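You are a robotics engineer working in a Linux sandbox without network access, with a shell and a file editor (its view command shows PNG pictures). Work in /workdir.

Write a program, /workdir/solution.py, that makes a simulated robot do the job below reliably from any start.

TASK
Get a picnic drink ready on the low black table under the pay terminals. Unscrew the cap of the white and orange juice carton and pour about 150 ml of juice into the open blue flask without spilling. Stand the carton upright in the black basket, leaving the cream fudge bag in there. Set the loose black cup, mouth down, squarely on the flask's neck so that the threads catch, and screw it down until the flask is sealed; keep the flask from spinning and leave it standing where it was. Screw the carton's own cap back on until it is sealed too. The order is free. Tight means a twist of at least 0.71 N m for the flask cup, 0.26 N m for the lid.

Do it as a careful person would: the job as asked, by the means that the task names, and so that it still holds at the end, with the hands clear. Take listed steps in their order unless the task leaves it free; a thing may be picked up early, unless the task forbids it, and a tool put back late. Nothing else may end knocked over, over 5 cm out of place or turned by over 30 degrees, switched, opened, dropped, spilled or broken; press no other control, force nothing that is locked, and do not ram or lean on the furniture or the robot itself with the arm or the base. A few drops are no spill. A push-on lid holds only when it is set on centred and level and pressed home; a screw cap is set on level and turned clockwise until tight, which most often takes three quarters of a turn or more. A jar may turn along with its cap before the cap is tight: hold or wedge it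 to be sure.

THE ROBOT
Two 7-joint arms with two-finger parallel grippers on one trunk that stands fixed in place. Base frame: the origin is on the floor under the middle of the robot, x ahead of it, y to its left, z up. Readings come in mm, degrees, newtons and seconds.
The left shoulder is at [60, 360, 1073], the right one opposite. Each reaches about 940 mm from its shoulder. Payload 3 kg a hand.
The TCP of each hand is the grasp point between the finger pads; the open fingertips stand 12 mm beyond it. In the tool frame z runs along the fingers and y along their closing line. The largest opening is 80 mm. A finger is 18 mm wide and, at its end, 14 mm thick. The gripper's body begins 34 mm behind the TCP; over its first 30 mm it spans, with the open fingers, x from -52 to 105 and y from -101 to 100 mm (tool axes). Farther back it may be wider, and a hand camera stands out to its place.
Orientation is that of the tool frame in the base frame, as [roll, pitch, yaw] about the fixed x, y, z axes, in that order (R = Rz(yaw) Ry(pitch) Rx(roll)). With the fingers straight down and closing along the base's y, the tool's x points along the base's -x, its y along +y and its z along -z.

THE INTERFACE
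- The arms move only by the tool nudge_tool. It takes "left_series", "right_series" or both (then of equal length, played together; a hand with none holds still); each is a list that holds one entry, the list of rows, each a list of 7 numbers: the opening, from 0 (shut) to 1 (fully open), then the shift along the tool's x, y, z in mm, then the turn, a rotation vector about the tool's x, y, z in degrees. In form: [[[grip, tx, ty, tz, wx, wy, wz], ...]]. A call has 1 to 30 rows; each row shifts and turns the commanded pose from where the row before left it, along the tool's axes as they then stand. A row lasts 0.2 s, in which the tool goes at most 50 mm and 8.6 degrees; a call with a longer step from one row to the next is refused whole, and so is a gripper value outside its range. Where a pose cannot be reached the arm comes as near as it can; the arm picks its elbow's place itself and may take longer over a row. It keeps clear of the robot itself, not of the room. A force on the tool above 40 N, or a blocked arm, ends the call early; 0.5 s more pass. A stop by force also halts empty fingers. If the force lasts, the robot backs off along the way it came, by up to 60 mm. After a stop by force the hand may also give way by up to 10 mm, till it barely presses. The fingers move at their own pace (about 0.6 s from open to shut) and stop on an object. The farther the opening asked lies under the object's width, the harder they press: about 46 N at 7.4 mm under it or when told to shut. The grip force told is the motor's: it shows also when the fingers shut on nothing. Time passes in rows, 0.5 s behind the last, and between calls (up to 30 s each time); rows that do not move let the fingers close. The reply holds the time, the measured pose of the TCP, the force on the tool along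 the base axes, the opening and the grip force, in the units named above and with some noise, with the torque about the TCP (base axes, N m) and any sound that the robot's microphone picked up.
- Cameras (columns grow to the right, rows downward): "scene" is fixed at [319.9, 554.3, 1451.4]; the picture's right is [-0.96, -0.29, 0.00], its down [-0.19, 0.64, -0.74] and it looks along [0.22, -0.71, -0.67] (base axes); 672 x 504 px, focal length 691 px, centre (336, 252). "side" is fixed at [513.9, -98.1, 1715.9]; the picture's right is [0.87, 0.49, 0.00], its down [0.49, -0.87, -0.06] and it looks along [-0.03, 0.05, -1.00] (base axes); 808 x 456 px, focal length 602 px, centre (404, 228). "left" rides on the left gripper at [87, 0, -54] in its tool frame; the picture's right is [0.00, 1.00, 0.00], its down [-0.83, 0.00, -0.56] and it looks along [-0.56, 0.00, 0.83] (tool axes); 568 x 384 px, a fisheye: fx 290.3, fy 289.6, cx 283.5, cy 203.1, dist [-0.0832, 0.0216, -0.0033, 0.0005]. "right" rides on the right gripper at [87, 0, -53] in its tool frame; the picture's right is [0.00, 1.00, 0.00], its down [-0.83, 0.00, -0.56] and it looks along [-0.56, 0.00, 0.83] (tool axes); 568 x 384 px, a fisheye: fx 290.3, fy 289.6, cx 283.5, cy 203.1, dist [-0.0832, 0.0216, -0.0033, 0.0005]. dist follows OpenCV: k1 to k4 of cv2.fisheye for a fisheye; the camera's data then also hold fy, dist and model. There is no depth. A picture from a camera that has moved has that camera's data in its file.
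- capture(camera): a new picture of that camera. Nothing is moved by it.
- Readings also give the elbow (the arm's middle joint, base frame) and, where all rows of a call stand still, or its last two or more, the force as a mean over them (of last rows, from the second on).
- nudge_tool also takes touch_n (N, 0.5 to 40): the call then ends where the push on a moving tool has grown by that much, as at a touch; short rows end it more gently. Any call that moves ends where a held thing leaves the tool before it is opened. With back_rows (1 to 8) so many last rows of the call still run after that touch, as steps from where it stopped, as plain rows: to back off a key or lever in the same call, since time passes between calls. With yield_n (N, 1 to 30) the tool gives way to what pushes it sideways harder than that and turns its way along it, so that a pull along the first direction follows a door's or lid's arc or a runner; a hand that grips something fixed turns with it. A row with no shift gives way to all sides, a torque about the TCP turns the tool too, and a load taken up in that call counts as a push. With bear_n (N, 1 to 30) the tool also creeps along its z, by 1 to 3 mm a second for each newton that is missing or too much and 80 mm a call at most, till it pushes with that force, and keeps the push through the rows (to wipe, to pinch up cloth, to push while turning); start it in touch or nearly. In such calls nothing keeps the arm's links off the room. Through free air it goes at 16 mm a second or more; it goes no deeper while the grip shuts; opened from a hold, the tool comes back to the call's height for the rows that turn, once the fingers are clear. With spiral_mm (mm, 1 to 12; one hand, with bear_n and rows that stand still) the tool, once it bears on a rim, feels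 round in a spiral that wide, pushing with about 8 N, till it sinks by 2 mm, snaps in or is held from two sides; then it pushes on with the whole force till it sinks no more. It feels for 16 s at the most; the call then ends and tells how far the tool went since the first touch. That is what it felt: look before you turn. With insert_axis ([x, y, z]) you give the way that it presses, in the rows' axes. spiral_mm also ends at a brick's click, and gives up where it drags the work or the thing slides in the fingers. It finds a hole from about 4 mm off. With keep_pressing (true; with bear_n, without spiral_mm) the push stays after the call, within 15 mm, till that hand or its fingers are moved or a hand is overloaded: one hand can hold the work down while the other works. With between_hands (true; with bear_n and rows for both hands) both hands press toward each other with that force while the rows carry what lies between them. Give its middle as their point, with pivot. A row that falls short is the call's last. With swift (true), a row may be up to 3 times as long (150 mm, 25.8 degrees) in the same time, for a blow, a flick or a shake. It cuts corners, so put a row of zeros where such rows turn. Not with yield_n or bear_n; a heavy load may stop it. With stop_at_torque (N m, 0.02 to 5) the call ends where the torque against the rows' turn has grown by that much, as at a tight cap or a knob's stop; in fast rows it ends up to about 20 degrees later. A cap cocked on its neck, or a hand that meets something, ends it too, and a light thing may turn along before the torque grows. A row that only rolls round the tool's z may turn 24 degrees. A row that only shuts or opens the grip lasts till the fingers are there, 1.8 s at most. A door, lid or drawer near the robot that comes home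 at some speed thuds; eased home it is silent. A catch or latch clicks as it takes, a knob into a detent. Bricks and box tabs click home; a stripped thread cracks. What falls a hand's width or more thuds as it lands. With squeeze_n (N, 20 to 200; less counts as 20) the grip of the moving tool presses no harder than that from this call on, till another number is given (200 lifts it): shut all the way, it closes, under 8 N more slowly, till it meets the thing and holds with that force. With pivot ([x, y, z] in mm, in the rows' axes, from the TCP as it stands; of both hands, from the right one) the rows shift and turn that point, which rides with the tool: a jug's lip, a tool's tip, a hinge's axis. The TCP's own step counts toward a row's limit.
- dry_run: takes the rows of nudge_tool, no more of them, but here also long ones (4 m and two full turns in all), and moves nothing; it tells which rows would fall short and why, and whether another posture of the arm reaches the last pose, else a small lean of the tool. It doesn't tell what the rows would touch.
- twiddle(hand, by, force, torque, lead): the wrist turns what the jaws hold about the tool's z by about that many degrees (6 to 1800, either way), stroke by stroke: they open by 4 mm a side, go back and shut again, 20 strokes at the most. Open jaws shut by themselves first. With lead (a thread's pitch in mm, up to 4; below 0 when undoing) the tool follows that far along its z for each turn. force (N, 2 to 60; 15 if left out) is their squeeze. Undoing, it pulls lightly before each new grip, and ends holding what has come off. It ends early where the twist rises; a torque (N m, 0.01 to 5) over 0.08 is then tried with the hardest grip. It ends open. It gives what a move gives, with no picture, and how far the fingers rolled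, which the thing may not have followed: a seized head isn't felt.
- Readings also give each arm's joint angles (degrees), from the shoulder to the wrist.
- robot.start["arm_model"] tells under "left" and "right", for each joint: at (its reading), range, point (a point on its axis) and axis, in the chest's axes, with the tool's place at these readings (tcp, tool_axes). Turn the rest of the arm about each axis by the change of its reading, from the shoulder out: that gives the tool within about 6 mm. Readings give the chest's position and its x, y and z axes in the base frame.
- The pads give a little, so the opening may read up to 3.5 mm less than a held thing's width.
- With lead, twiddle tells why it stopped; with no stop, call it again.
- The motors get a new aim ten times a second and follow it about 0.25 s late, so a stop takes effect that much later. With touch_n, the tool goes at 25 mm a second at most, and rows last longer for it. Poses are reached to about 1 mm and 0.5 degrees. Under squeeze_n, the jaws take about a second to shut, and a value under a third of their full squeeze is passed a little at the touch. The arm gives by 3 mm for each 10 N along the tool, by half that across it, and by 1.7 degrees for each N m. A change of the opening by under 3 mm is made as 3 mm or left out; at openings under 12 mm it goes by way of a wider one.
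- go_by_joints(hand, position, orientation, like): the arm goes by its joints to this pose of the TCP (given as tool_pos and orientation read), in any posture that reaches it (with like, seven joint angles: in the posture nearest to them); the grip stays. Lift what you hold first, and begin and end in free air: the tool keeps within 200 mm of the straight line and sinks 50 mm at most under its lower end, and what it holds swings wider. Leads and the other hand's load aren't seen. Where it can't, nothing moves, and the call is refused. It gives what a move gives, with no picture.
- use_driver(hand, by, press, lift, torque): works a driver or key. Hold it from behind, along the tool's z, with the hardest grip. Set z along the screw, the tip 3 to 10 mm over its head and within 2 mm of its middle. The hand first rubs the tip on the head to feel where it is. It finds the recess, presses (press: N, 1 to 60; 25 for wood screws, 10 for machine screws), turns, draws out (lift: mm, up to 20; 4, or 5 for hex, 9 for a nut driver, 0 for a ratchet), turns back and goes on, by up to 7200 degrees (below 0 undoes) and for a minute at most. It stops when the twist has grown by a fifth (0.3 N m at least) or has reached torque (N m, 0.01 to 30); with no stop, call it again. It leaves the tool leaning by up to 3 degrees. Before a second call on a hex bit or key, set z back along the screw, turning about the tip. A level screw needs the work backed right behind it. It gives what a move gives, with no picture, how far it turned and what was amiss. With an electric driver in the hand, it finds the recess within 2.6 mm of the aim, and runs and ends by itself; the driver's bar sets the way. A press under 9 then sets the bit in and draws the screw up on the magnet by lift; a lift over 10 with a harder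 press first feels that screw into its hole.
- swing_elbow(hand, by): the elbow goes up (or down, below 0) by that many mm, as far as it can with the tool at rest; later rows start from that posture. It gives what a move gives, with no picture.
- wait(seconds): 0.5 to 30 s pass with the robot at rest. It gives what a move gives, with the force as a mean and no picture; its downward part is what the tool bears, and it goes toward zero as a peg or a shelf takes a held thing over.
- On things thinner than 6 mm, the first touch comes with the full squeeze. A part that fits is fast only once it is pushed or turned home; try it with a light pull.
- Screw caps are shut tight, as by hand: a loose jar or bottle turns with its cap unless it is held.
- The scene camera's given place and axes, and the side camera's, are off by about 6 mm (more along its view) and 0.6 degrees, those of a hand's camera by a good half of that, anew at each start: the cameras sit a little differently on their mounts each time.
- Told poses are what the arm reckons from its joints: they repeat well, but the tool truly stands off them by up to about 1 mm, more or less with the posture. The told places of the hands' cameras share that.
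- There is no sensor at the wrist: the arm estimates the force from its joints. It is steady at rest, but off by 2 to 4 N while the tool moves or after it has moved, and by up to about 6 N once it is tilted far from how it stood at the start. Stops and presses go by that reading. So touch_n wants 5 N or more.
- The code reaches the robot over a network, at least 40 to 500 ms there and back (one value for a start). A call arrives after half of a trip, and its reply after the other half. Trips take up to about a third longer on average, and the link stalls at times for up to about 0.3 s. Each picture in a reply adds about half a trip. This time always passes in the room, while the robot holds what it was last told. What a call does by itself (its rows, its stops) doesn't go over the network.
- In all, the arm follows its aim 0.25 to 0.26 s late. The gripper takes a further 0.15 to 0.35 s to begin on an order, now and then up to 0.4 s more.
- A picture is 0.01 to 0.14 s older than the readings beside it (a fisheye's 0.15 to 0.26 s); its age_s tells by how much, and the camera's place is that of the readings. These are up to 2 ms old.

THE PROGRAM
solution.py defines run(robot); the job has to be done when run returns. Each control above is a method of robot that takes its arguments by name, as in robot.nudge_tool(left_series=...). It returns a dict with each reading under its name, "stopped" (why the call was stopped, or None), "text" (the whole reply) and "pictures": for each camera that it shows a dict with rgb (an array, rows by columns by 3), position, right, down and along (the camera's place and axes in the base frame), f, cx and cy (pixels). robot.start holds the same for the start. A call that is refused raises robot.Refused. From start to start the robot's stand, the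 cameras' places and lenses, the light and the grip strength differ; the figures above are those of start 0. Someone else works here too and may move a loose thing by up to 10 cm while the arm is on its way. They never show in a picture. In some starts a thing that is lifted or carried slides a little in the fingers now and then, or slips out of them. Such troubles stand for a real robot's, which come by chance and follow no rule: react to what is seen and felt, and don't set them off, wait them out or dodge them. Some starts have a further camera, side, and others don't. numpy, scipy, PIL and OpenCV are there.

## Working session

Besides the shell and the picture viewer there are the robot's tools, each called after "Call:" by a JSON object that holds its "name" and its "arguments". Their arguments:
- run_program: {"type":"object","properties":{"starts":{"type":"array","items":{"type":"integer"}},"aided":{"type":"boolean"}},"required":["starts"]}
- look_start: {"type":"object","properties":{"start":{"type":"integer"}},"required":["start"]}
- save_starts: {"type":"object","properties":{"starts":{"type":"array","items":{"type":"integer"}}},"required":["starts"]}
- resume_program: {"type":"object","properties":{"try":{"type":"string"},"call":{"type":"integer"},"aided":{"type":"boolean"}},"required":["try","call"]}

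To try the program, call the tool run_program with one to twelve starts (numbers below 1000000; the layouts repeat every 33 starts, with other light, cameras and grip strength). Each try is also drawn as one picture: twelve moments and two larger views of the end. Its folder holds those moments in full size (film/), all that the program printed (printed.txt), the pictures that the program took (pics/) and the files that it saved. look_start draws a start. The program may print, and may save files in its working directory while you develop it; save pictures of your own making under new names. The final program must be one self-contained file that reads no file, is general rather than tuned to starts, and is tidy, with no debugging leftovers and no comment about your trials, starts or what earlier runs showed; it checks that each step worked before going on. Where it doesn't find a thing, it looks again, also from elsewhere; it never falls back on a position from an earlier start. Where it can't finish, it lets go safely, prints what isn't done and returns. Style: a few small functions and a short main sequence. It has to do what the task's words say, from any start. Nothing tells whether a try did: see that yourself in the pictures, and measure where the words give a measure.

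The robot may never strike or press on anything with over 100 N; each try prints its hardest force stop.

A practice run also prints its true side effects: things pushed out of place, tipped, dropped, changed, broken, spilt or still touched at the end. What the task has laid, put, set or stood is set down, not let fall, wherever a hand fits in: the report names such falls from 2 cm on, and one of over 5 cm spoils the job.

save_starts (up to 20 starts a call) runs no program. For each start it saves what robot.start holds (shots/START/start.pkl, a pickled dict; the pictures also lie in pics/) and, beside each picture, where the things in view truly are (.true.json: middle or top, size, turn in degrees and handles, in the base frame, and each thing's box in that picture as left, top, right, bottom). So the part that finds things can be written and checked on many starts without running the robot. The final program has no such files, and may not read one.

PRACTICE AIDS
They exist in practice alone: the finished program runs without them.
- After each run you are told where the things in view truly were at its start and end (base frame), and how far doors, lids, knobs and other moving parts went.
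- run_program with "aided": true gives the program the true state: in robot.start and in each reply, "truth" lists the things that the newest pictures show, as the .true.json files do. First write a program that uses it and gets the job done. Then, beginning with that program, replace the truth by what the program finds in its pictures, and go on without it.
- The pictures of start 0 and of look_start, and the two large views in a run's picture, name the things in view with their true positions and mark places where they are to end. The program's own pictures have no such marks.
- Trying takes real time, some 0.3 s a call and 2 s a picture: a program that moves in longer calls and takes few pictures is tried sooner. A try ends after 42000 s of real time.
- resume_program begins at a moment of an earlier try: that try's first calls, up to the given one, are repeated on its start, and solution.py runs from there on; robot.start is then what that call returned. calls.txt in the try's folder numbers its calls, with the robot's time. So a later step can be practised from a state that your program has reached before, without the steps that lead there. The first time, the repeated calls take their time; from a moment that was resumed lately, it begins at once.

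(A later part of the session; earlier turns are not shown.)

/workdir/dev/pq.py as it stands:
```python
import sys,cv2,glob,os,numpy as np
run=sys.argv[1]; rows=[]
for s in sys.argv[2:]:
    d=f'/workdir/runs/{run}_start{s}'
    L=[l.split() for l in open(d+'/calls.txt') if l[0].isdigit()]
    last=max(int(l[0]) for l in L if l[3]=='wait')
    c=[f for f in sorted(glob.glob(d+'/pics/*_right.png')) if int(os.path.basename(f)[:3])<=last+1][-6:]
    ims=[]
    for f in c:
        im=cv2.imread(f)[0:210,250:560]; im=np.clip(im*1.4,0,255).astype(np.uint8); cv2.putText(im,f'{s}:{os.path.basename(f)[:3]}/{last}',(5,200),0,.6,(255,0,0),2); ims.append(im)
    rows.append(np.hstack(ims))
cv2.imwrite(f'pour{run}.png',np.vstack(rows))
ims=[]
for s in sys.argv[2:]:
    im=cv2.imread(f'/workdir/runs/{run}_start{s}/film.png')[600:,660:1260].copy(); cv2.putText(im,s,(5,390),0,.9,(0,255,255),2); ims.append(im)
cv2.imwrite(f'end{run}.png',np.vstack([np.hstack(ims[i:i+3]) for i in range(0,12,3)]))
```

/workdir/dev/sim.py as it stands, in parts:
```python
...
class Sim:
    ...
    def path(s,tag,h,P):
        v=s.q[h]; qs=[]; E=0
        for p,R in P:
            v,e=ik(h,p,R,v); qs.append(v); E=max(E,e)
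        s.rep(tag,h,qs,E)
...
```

View /workdir/runs/040_start269/film.png

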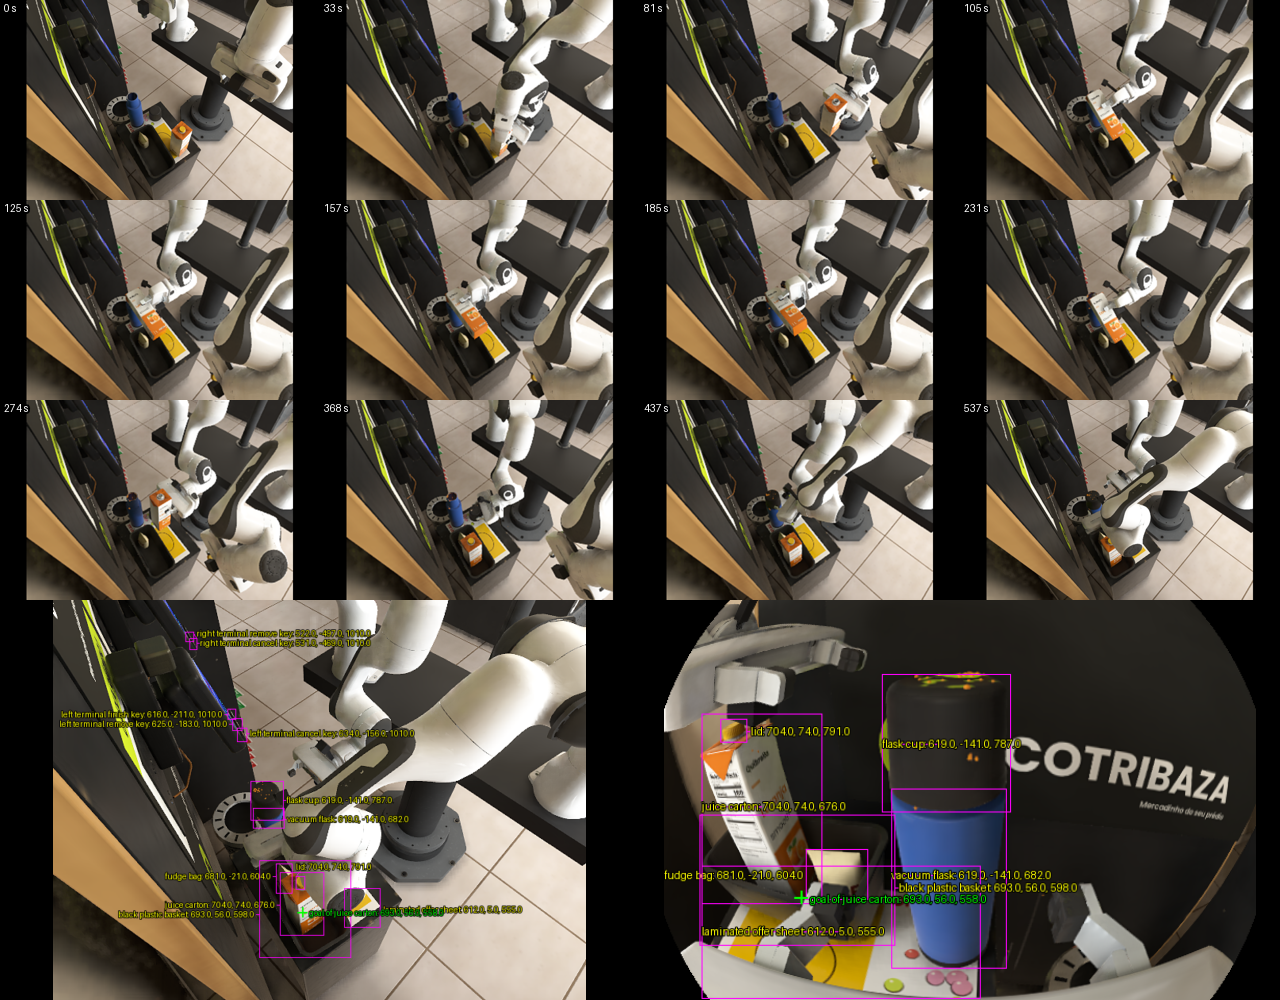

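```bash
cd /workdir/dev; python3 pq.py 040 260 261 262 263 264 265 266 267 268 269 270 271; ls -la end040.png pour040.png
```

```text
-rw-r--r-- 1 agent agent 3058262 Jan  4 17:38 end040.png
-rw-r--r-- 1 agent agent 7009836 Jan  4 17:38 pour040.png
```

View /workdir/dev/end040.png

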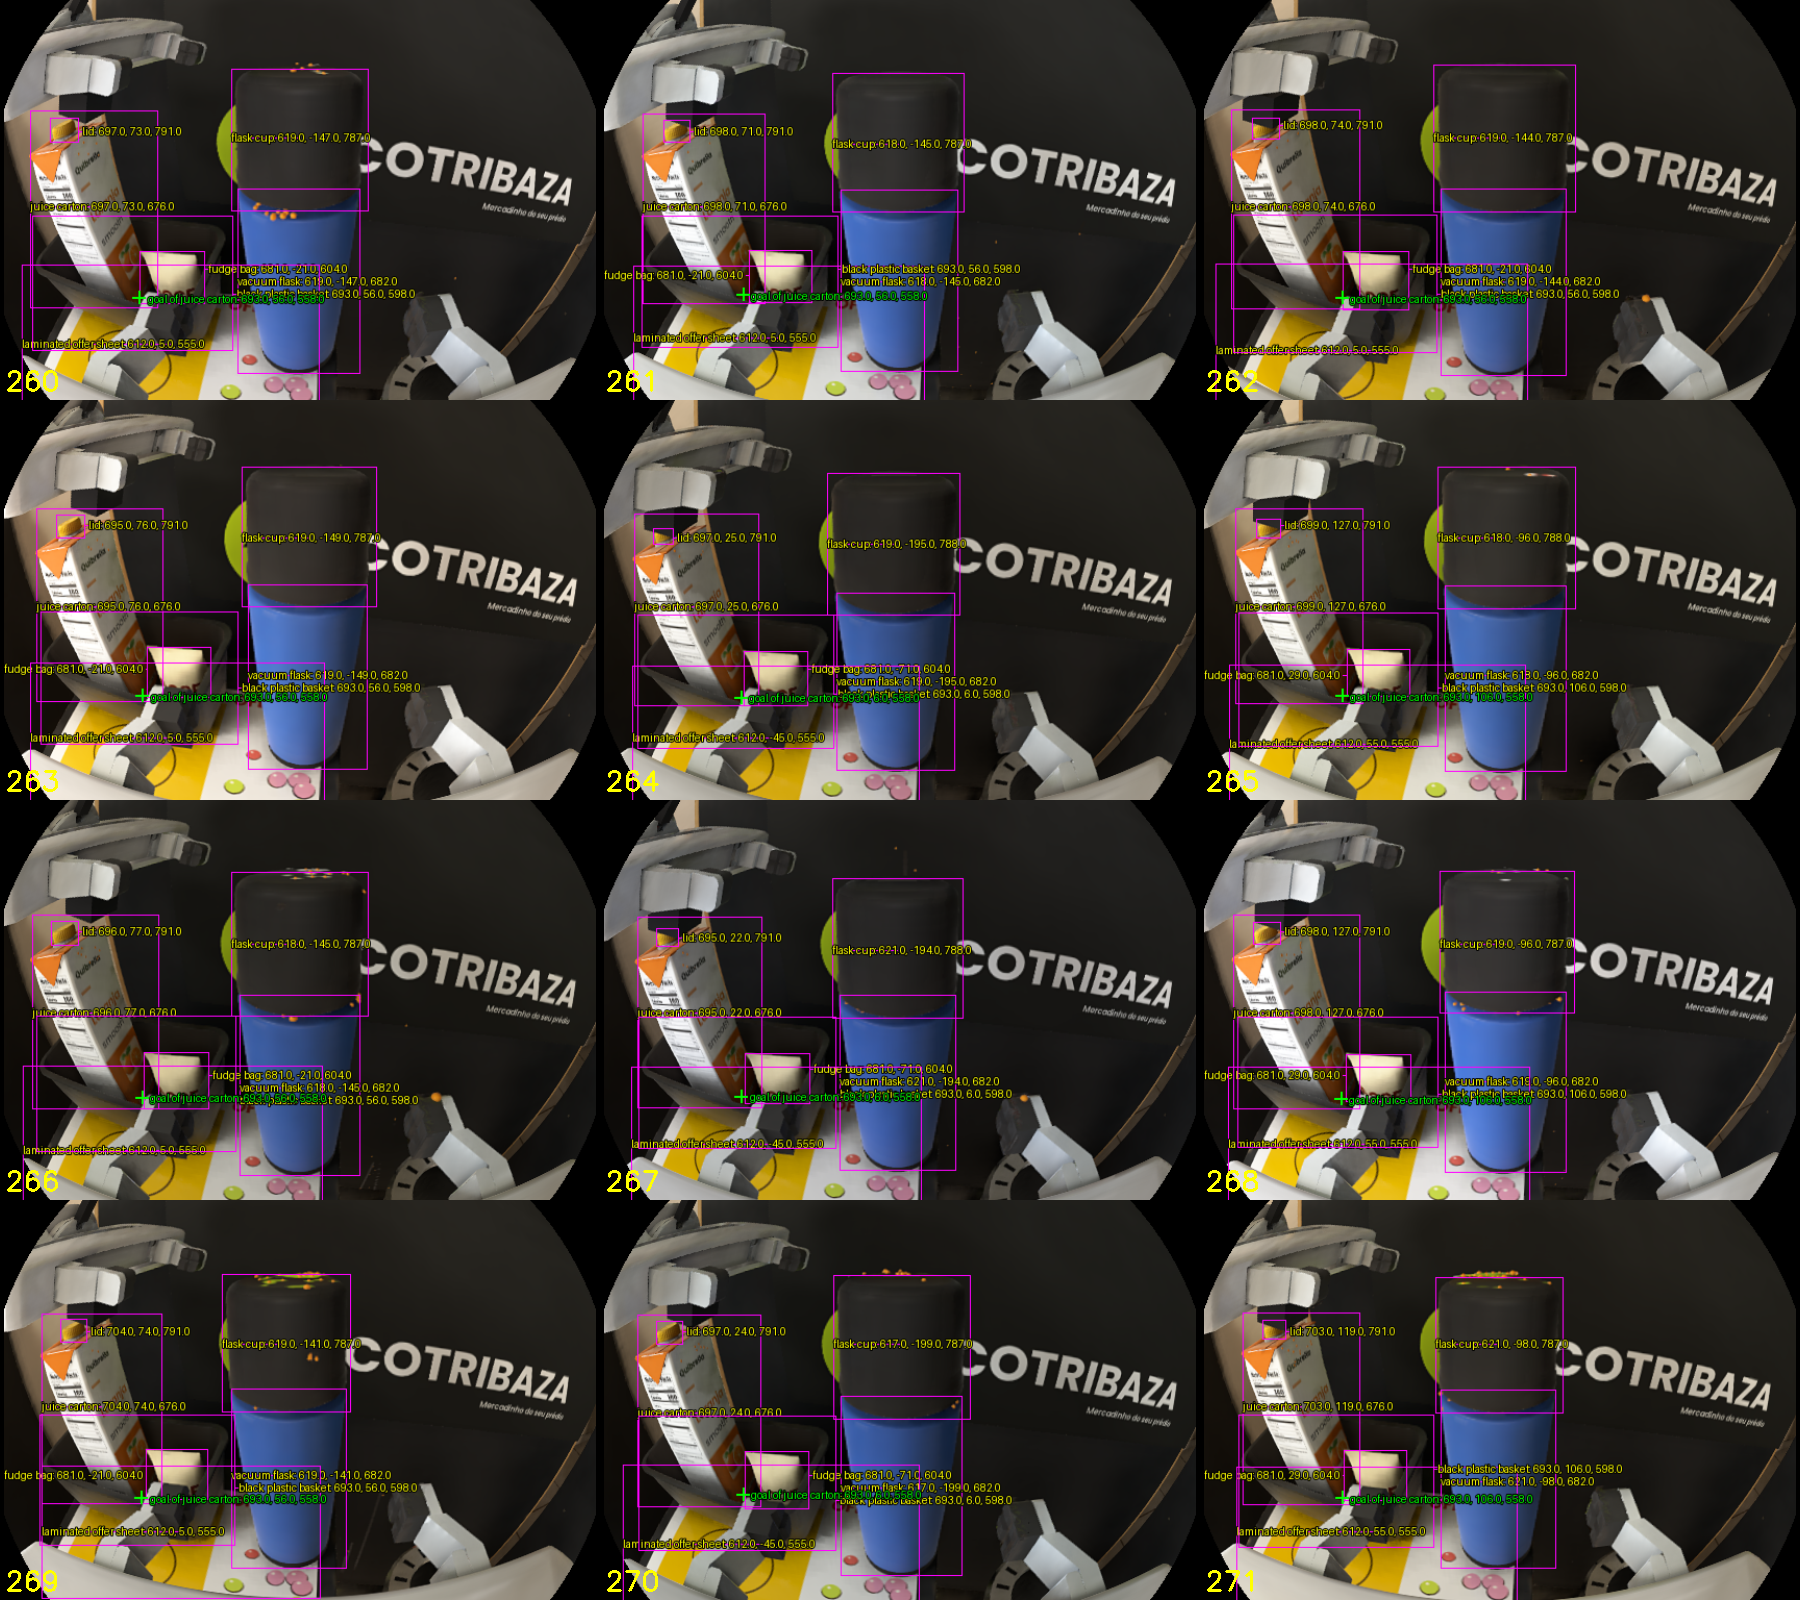

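```bash
cd /workdir/dev; python3 - <<'P'
import cv2,glob,os,numpy as np
for s in (269,271,265):
    d=f'/workdir/runs/040_start{s}'
    L=[l.split() for l in open(d+'/calls.txt') if l[0].isdigit()]
    print(s,' '.join(f'{l[0]}{l[3][0] if l[3]!="nudge_tool" else ""}' for l in L))
    print([os.path.basename(f)[:5] for f in sorted(glob.glob(d+'/pics/*.png'))])
P
```

```text
269 1 2 3c 4c 5g 6 7c 8 9c 10 11 12c 13 14g 15 16c 17 18c 19 20 21t 22 23c 24g 25 26c 27 28 29 30c 31 32c 33 34c 35w 36w 37w 38w 39w 40 41c 42w 43w 44w 45w 46w 47 48c 49w 50w 51w 52w 53w 54 55c 56w 57w 58w 59w 60w 61 62c 63w 64w 65w 66w 67w 68 69c 70w 71w 72w 73w 74w 75 76c 77w 78w 79w 80w 81w 82 83c 84w 85w 86w 87w 88w 89 90c 91w 92w 93w 94w 95w 96 97c 98w 99w 100w 101w 102w 103 104c 105w 106w 107w 108w 109w 110w 111 112 113 114g 115 116c 117 118c 119 120c 121 122g 123 124c 125 126 127c 128 129c 130 131c 132w 133w 134w 135w 136w 137 138c 139w 140 141 142g 143 144c 145 146c 147 148c 149 150g 151 152c 153 154c 155 156c 157 158 159c 160 161 162 163 164 165 166g 167 168c 169 170c 171 172c 173 174c 175 176 177c 178 179c 180 181 182t 183 184 185g 186 187 188c 189 190c 191 192c 193 194 195 196 197 198 199c 200 201c 202 203 204 205 206 207 208c 209 210c 211 212 213 214c 215 216c 217 218c 219 220c 221 222c 223 224 225 226 227 228 229c 230 231c 232 233 234 235g 236 237c 238 239c 240 241 242 243 244 245 246 247 248 249 250 251 252 253 254 255 256 257 258 259 260 261 262 263 264 265 266 267 268 269 270 271 272 273 274 275 276 277 278 279 280 281 282 283 284 285 286 287 288 289 290 291 292
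['000_l', '000_r', '000_s', '000_s', '003_l', '004_r', '008_r', '010_r', '014_r', '019_l', '022_l', '028_l', '032_r', '037_l', '040_r', '042_r', '051_r', '059_r', '067_r', '076_r', '084_r', '092_r', '100_r', '108_r', '116_r', '124_r', '138_l', '140_l', '142_l', '147_r', '150_l', '153_r', '155_r', '163_r', '170_l', '172_l', '174_l', '179_r', '181_l', '183_l', '187_r', '197_l', '199_l', '202_l', '204_l', '207_l', '209_l', '219_r', '221_r', '223_r', '231_r', '233_r', '240_r', '243_r', '247_r', '249_r', '251_r', '253_r', '255_r', '263_r', '265_r', '271_l', '274_l']
271 1 2 3c 4c 5g 6 7c 8 9c 10 11 12c 13 14g 15 16c 17 18c 19 20 21t 22 23c 24g 25 26c 27 28 29 30c 31 32c 33 34c 35w 36w 37w 38w 39w 40 41c 42w 43w 44w 45w 46w 47 48c 49w 50w 51w 52w 53w 54 55c 56w 57w 58w 59w 60w 61 62c 63w 64w 65w 66w 67w 68 69c 70w 71w 72w 73w 74w 75 76c 77w 78w 79w 80w 81w 82 83c 84w 85w 86w 87w 88w 89 90c 91w 92w 93w 94w 95w 96 97c 98w 99w 100w 101w 102w 103 104c 105w 106w 107w 108w 109w 110 111c 112w 113 114 115 116g 117 118c 119 120c 121 122c 123 124g 125 126c 127 128c 129 130c 131 132 133c 134 135 136 137 138 139 140g 141 142c 143 144c 145 146c 147 148c 149 150 151c 152 153c 154 155 156t 157 158 159g 160 161 162c 163 164c 165 166c 167 168 169 170c 171 172c 173 174c 175 176c 177 178c 179 180 181 182 183 184 185c 186 187c 188 189 190 191g 192 193c 194 195c 196 197 198 199 200 201 202 203 204 205 206 207 208 209 210 211 212 213 214 215 216 217 218 219 220 221 222 223 224 225 226 227 228 229 230 231 232 233 234 235 236 237 238 239 240 241 242 243 244 245 246
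['000_l', '000_r', '000_s', '000_s', '003_l', '004_r', '008_r', '010_r', '014_r', '019_l', '021_l', '028_l', '032_r', '037_l', '040_r', '042_r', '050_r', '059_r', '067_r', '075_r', '083_r', '091_r', '099_r', '107_r', '115_r', '123_r', '130_r', '139_l', '142_l', '144_l', '149_r', '151_l', '153_l', '156_r', '167_l', '169_l', '171_l', '174_l', '177_l', '179_l', '189_r', '191_r', '193_r', '198_r', '200_r', '202_r', '204_r', '206_r', '214_r', '216_r', '223_l', '225_l']
265 1 2 3c 4c 5g 6 7c 8 9c 10 11 12c 13 14g 15 16c 17 18c 19 20 21t 22 23c 24g 25 26c 27 28 29 30c 31 32c 33 34c 35w 36w 37w 38w 39w 40 41c 42w 43w 44w 45w 46w 47 48c 49w 50w 51w 52w 53w 54 55c 56w 57w 58w 59w 60w 61 62c 63w 64w 65w 66w 67w 68 69c 70w 71w 72w 73w 74w 75 76c 77w 78w 79w 80w 81w 82 83c 84w 85w 86w 87w 88w 89 90c 91w 92w 93w 94w 95w 96 97c 98w 99w 100w 101w 102w 103 104c 105w 106w 107w 108w 109w 110 111c 112w 113w 114 115 116g 117 118c 119 120c 121 122c 123 124g 125 126c 127 128 129c 130 131c 132 133c 134w 135w 136w 137w 138w 139 140c 141w 142 143 144g 145 146c 147 148c 149 150c 151 152g 153 154c 155 156c 157 158c 159 160 161c 162 163 164 165 166 167 168g 169 170c 171 172c 173 174c 175 176c 177 178 179c 180 181c 182 183 184t 185 186 187g 188 189 190c 191 192c 193 194c 195 196 197 198 199 200 201c 202 203c 204 205 206 207c 208 209c 210 211c 212 213c 214 215c 216 217 218 219 220 221 222c 223 224c 225 226 227 228g 229 230c 231 232c 233 234 235 236 237 238 239 240 241 242 243 244 245 246 247 248 249 250 251 252 253 254 255 256 257 258 259 260 261 262 263 264 265 266 267 268 269 270 271 272 273 274 275 276 277 278 279
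['000_l', '000_r', '000_s', '000_s', '003_l', '004_r', '008_r', '010_r', '014_r', '019_l', '021_l', '028_l', '032_r', '037_l', '040_r', '042_r', '050_r', '058_r', '067_r', '075_r', '083_r', '091_r', '099_r', '107_r', '114_r', '122_r', '130_r', '138_l', '141_l', '143_l', '148_r', '151_l', '153_r', '155_r', '163_r', '170_l', '172_l', '174_l', '179_r', '181_l', '183_l', '187_r', '197_l', '200_l', '202_l', '204_l', '207_l', '209_l', '219_r', '221_r', '223_r', '231_r', '233_r', '237_r', '239_r', '241_r', '243_r', '246_r', '253_r', '255_r', '262_l', '264_l']
```

```bash
cd /workdir/dev; python3 - <<'P'
import cv2,glob,os,numpy as np
sel=[(269,n) for n in ('108_r','116_r','124_r','138_l','147_r','163_r','170_l','174_l','223_r','233_r','243_r','247_r')]+[(271,n) for n in ('123_r','130_r','139_l','193_r')]
ims=[]
for s,n in sel:
    f=glob.glob(f'/workdir/runs/040_start{s}/pics/{n}*.png')[0]
    im=np.clip(cv2.imread(f)*1.3,0,255).astype(np.uint8); cv2.putText(im,f'{s}:{n}',(5,375),0,.7,(0,255,255),2); ims.append(im[:, 34:534] if 0 else im)
cv2.imwrite('drops040.png',cv2.resize(np.vstack([np.hstack(ims[i:i+4]) for i in range(0,16,4)]),None,fx=.88,fy=.88,interpolation=cv2.INTER_AREA))
P
```

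```text
(no output)
```

View /workdir/dev/drops040.png

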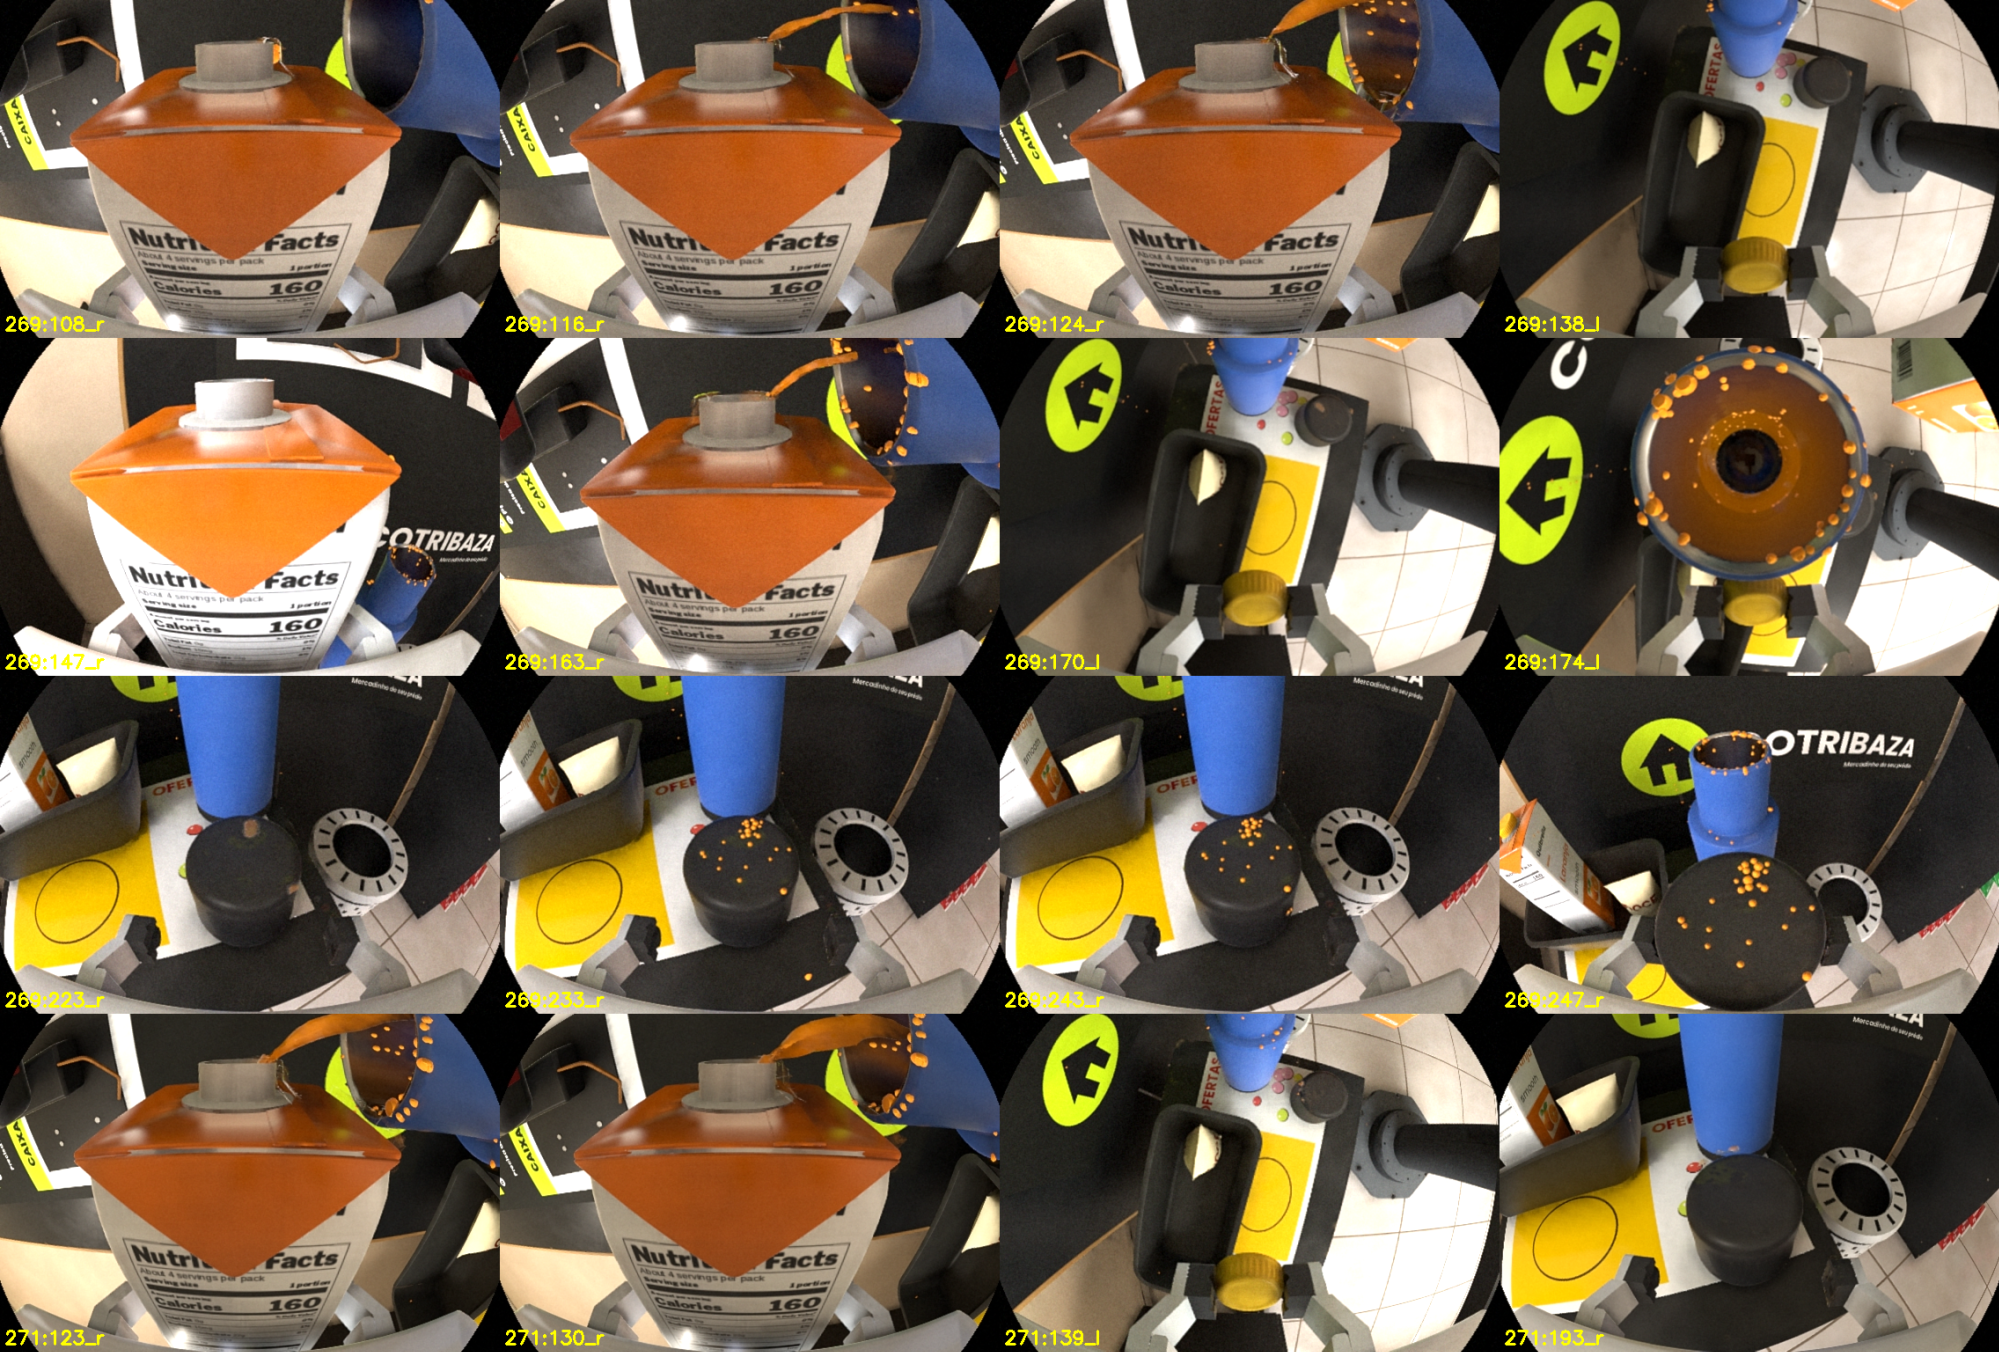

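```bash
cd /workdir; for s in 260 271; do cmp solution.py runs/040_start$s/solution.py && echo "same as run $s"; done; grep -n "open(\|pickle\|imread\|imwrite\|truth\|np.load" solution.py; python3 -m pyflakes solution.py 2>&1 | head; grep -h Poured runs/040_start*/printed.txt | sort | uniq -c
```

```text
same as run 260
same as run 271
python3.13: No module named pyflakes
      1 Poured about 148 ml.
      1 Poured about 149 ml.
      4 Poured about 150 ml.
      2 Poured about 151 ml.
      3 Poured about 152 ml.
      1 Poured about 154 ml.
```

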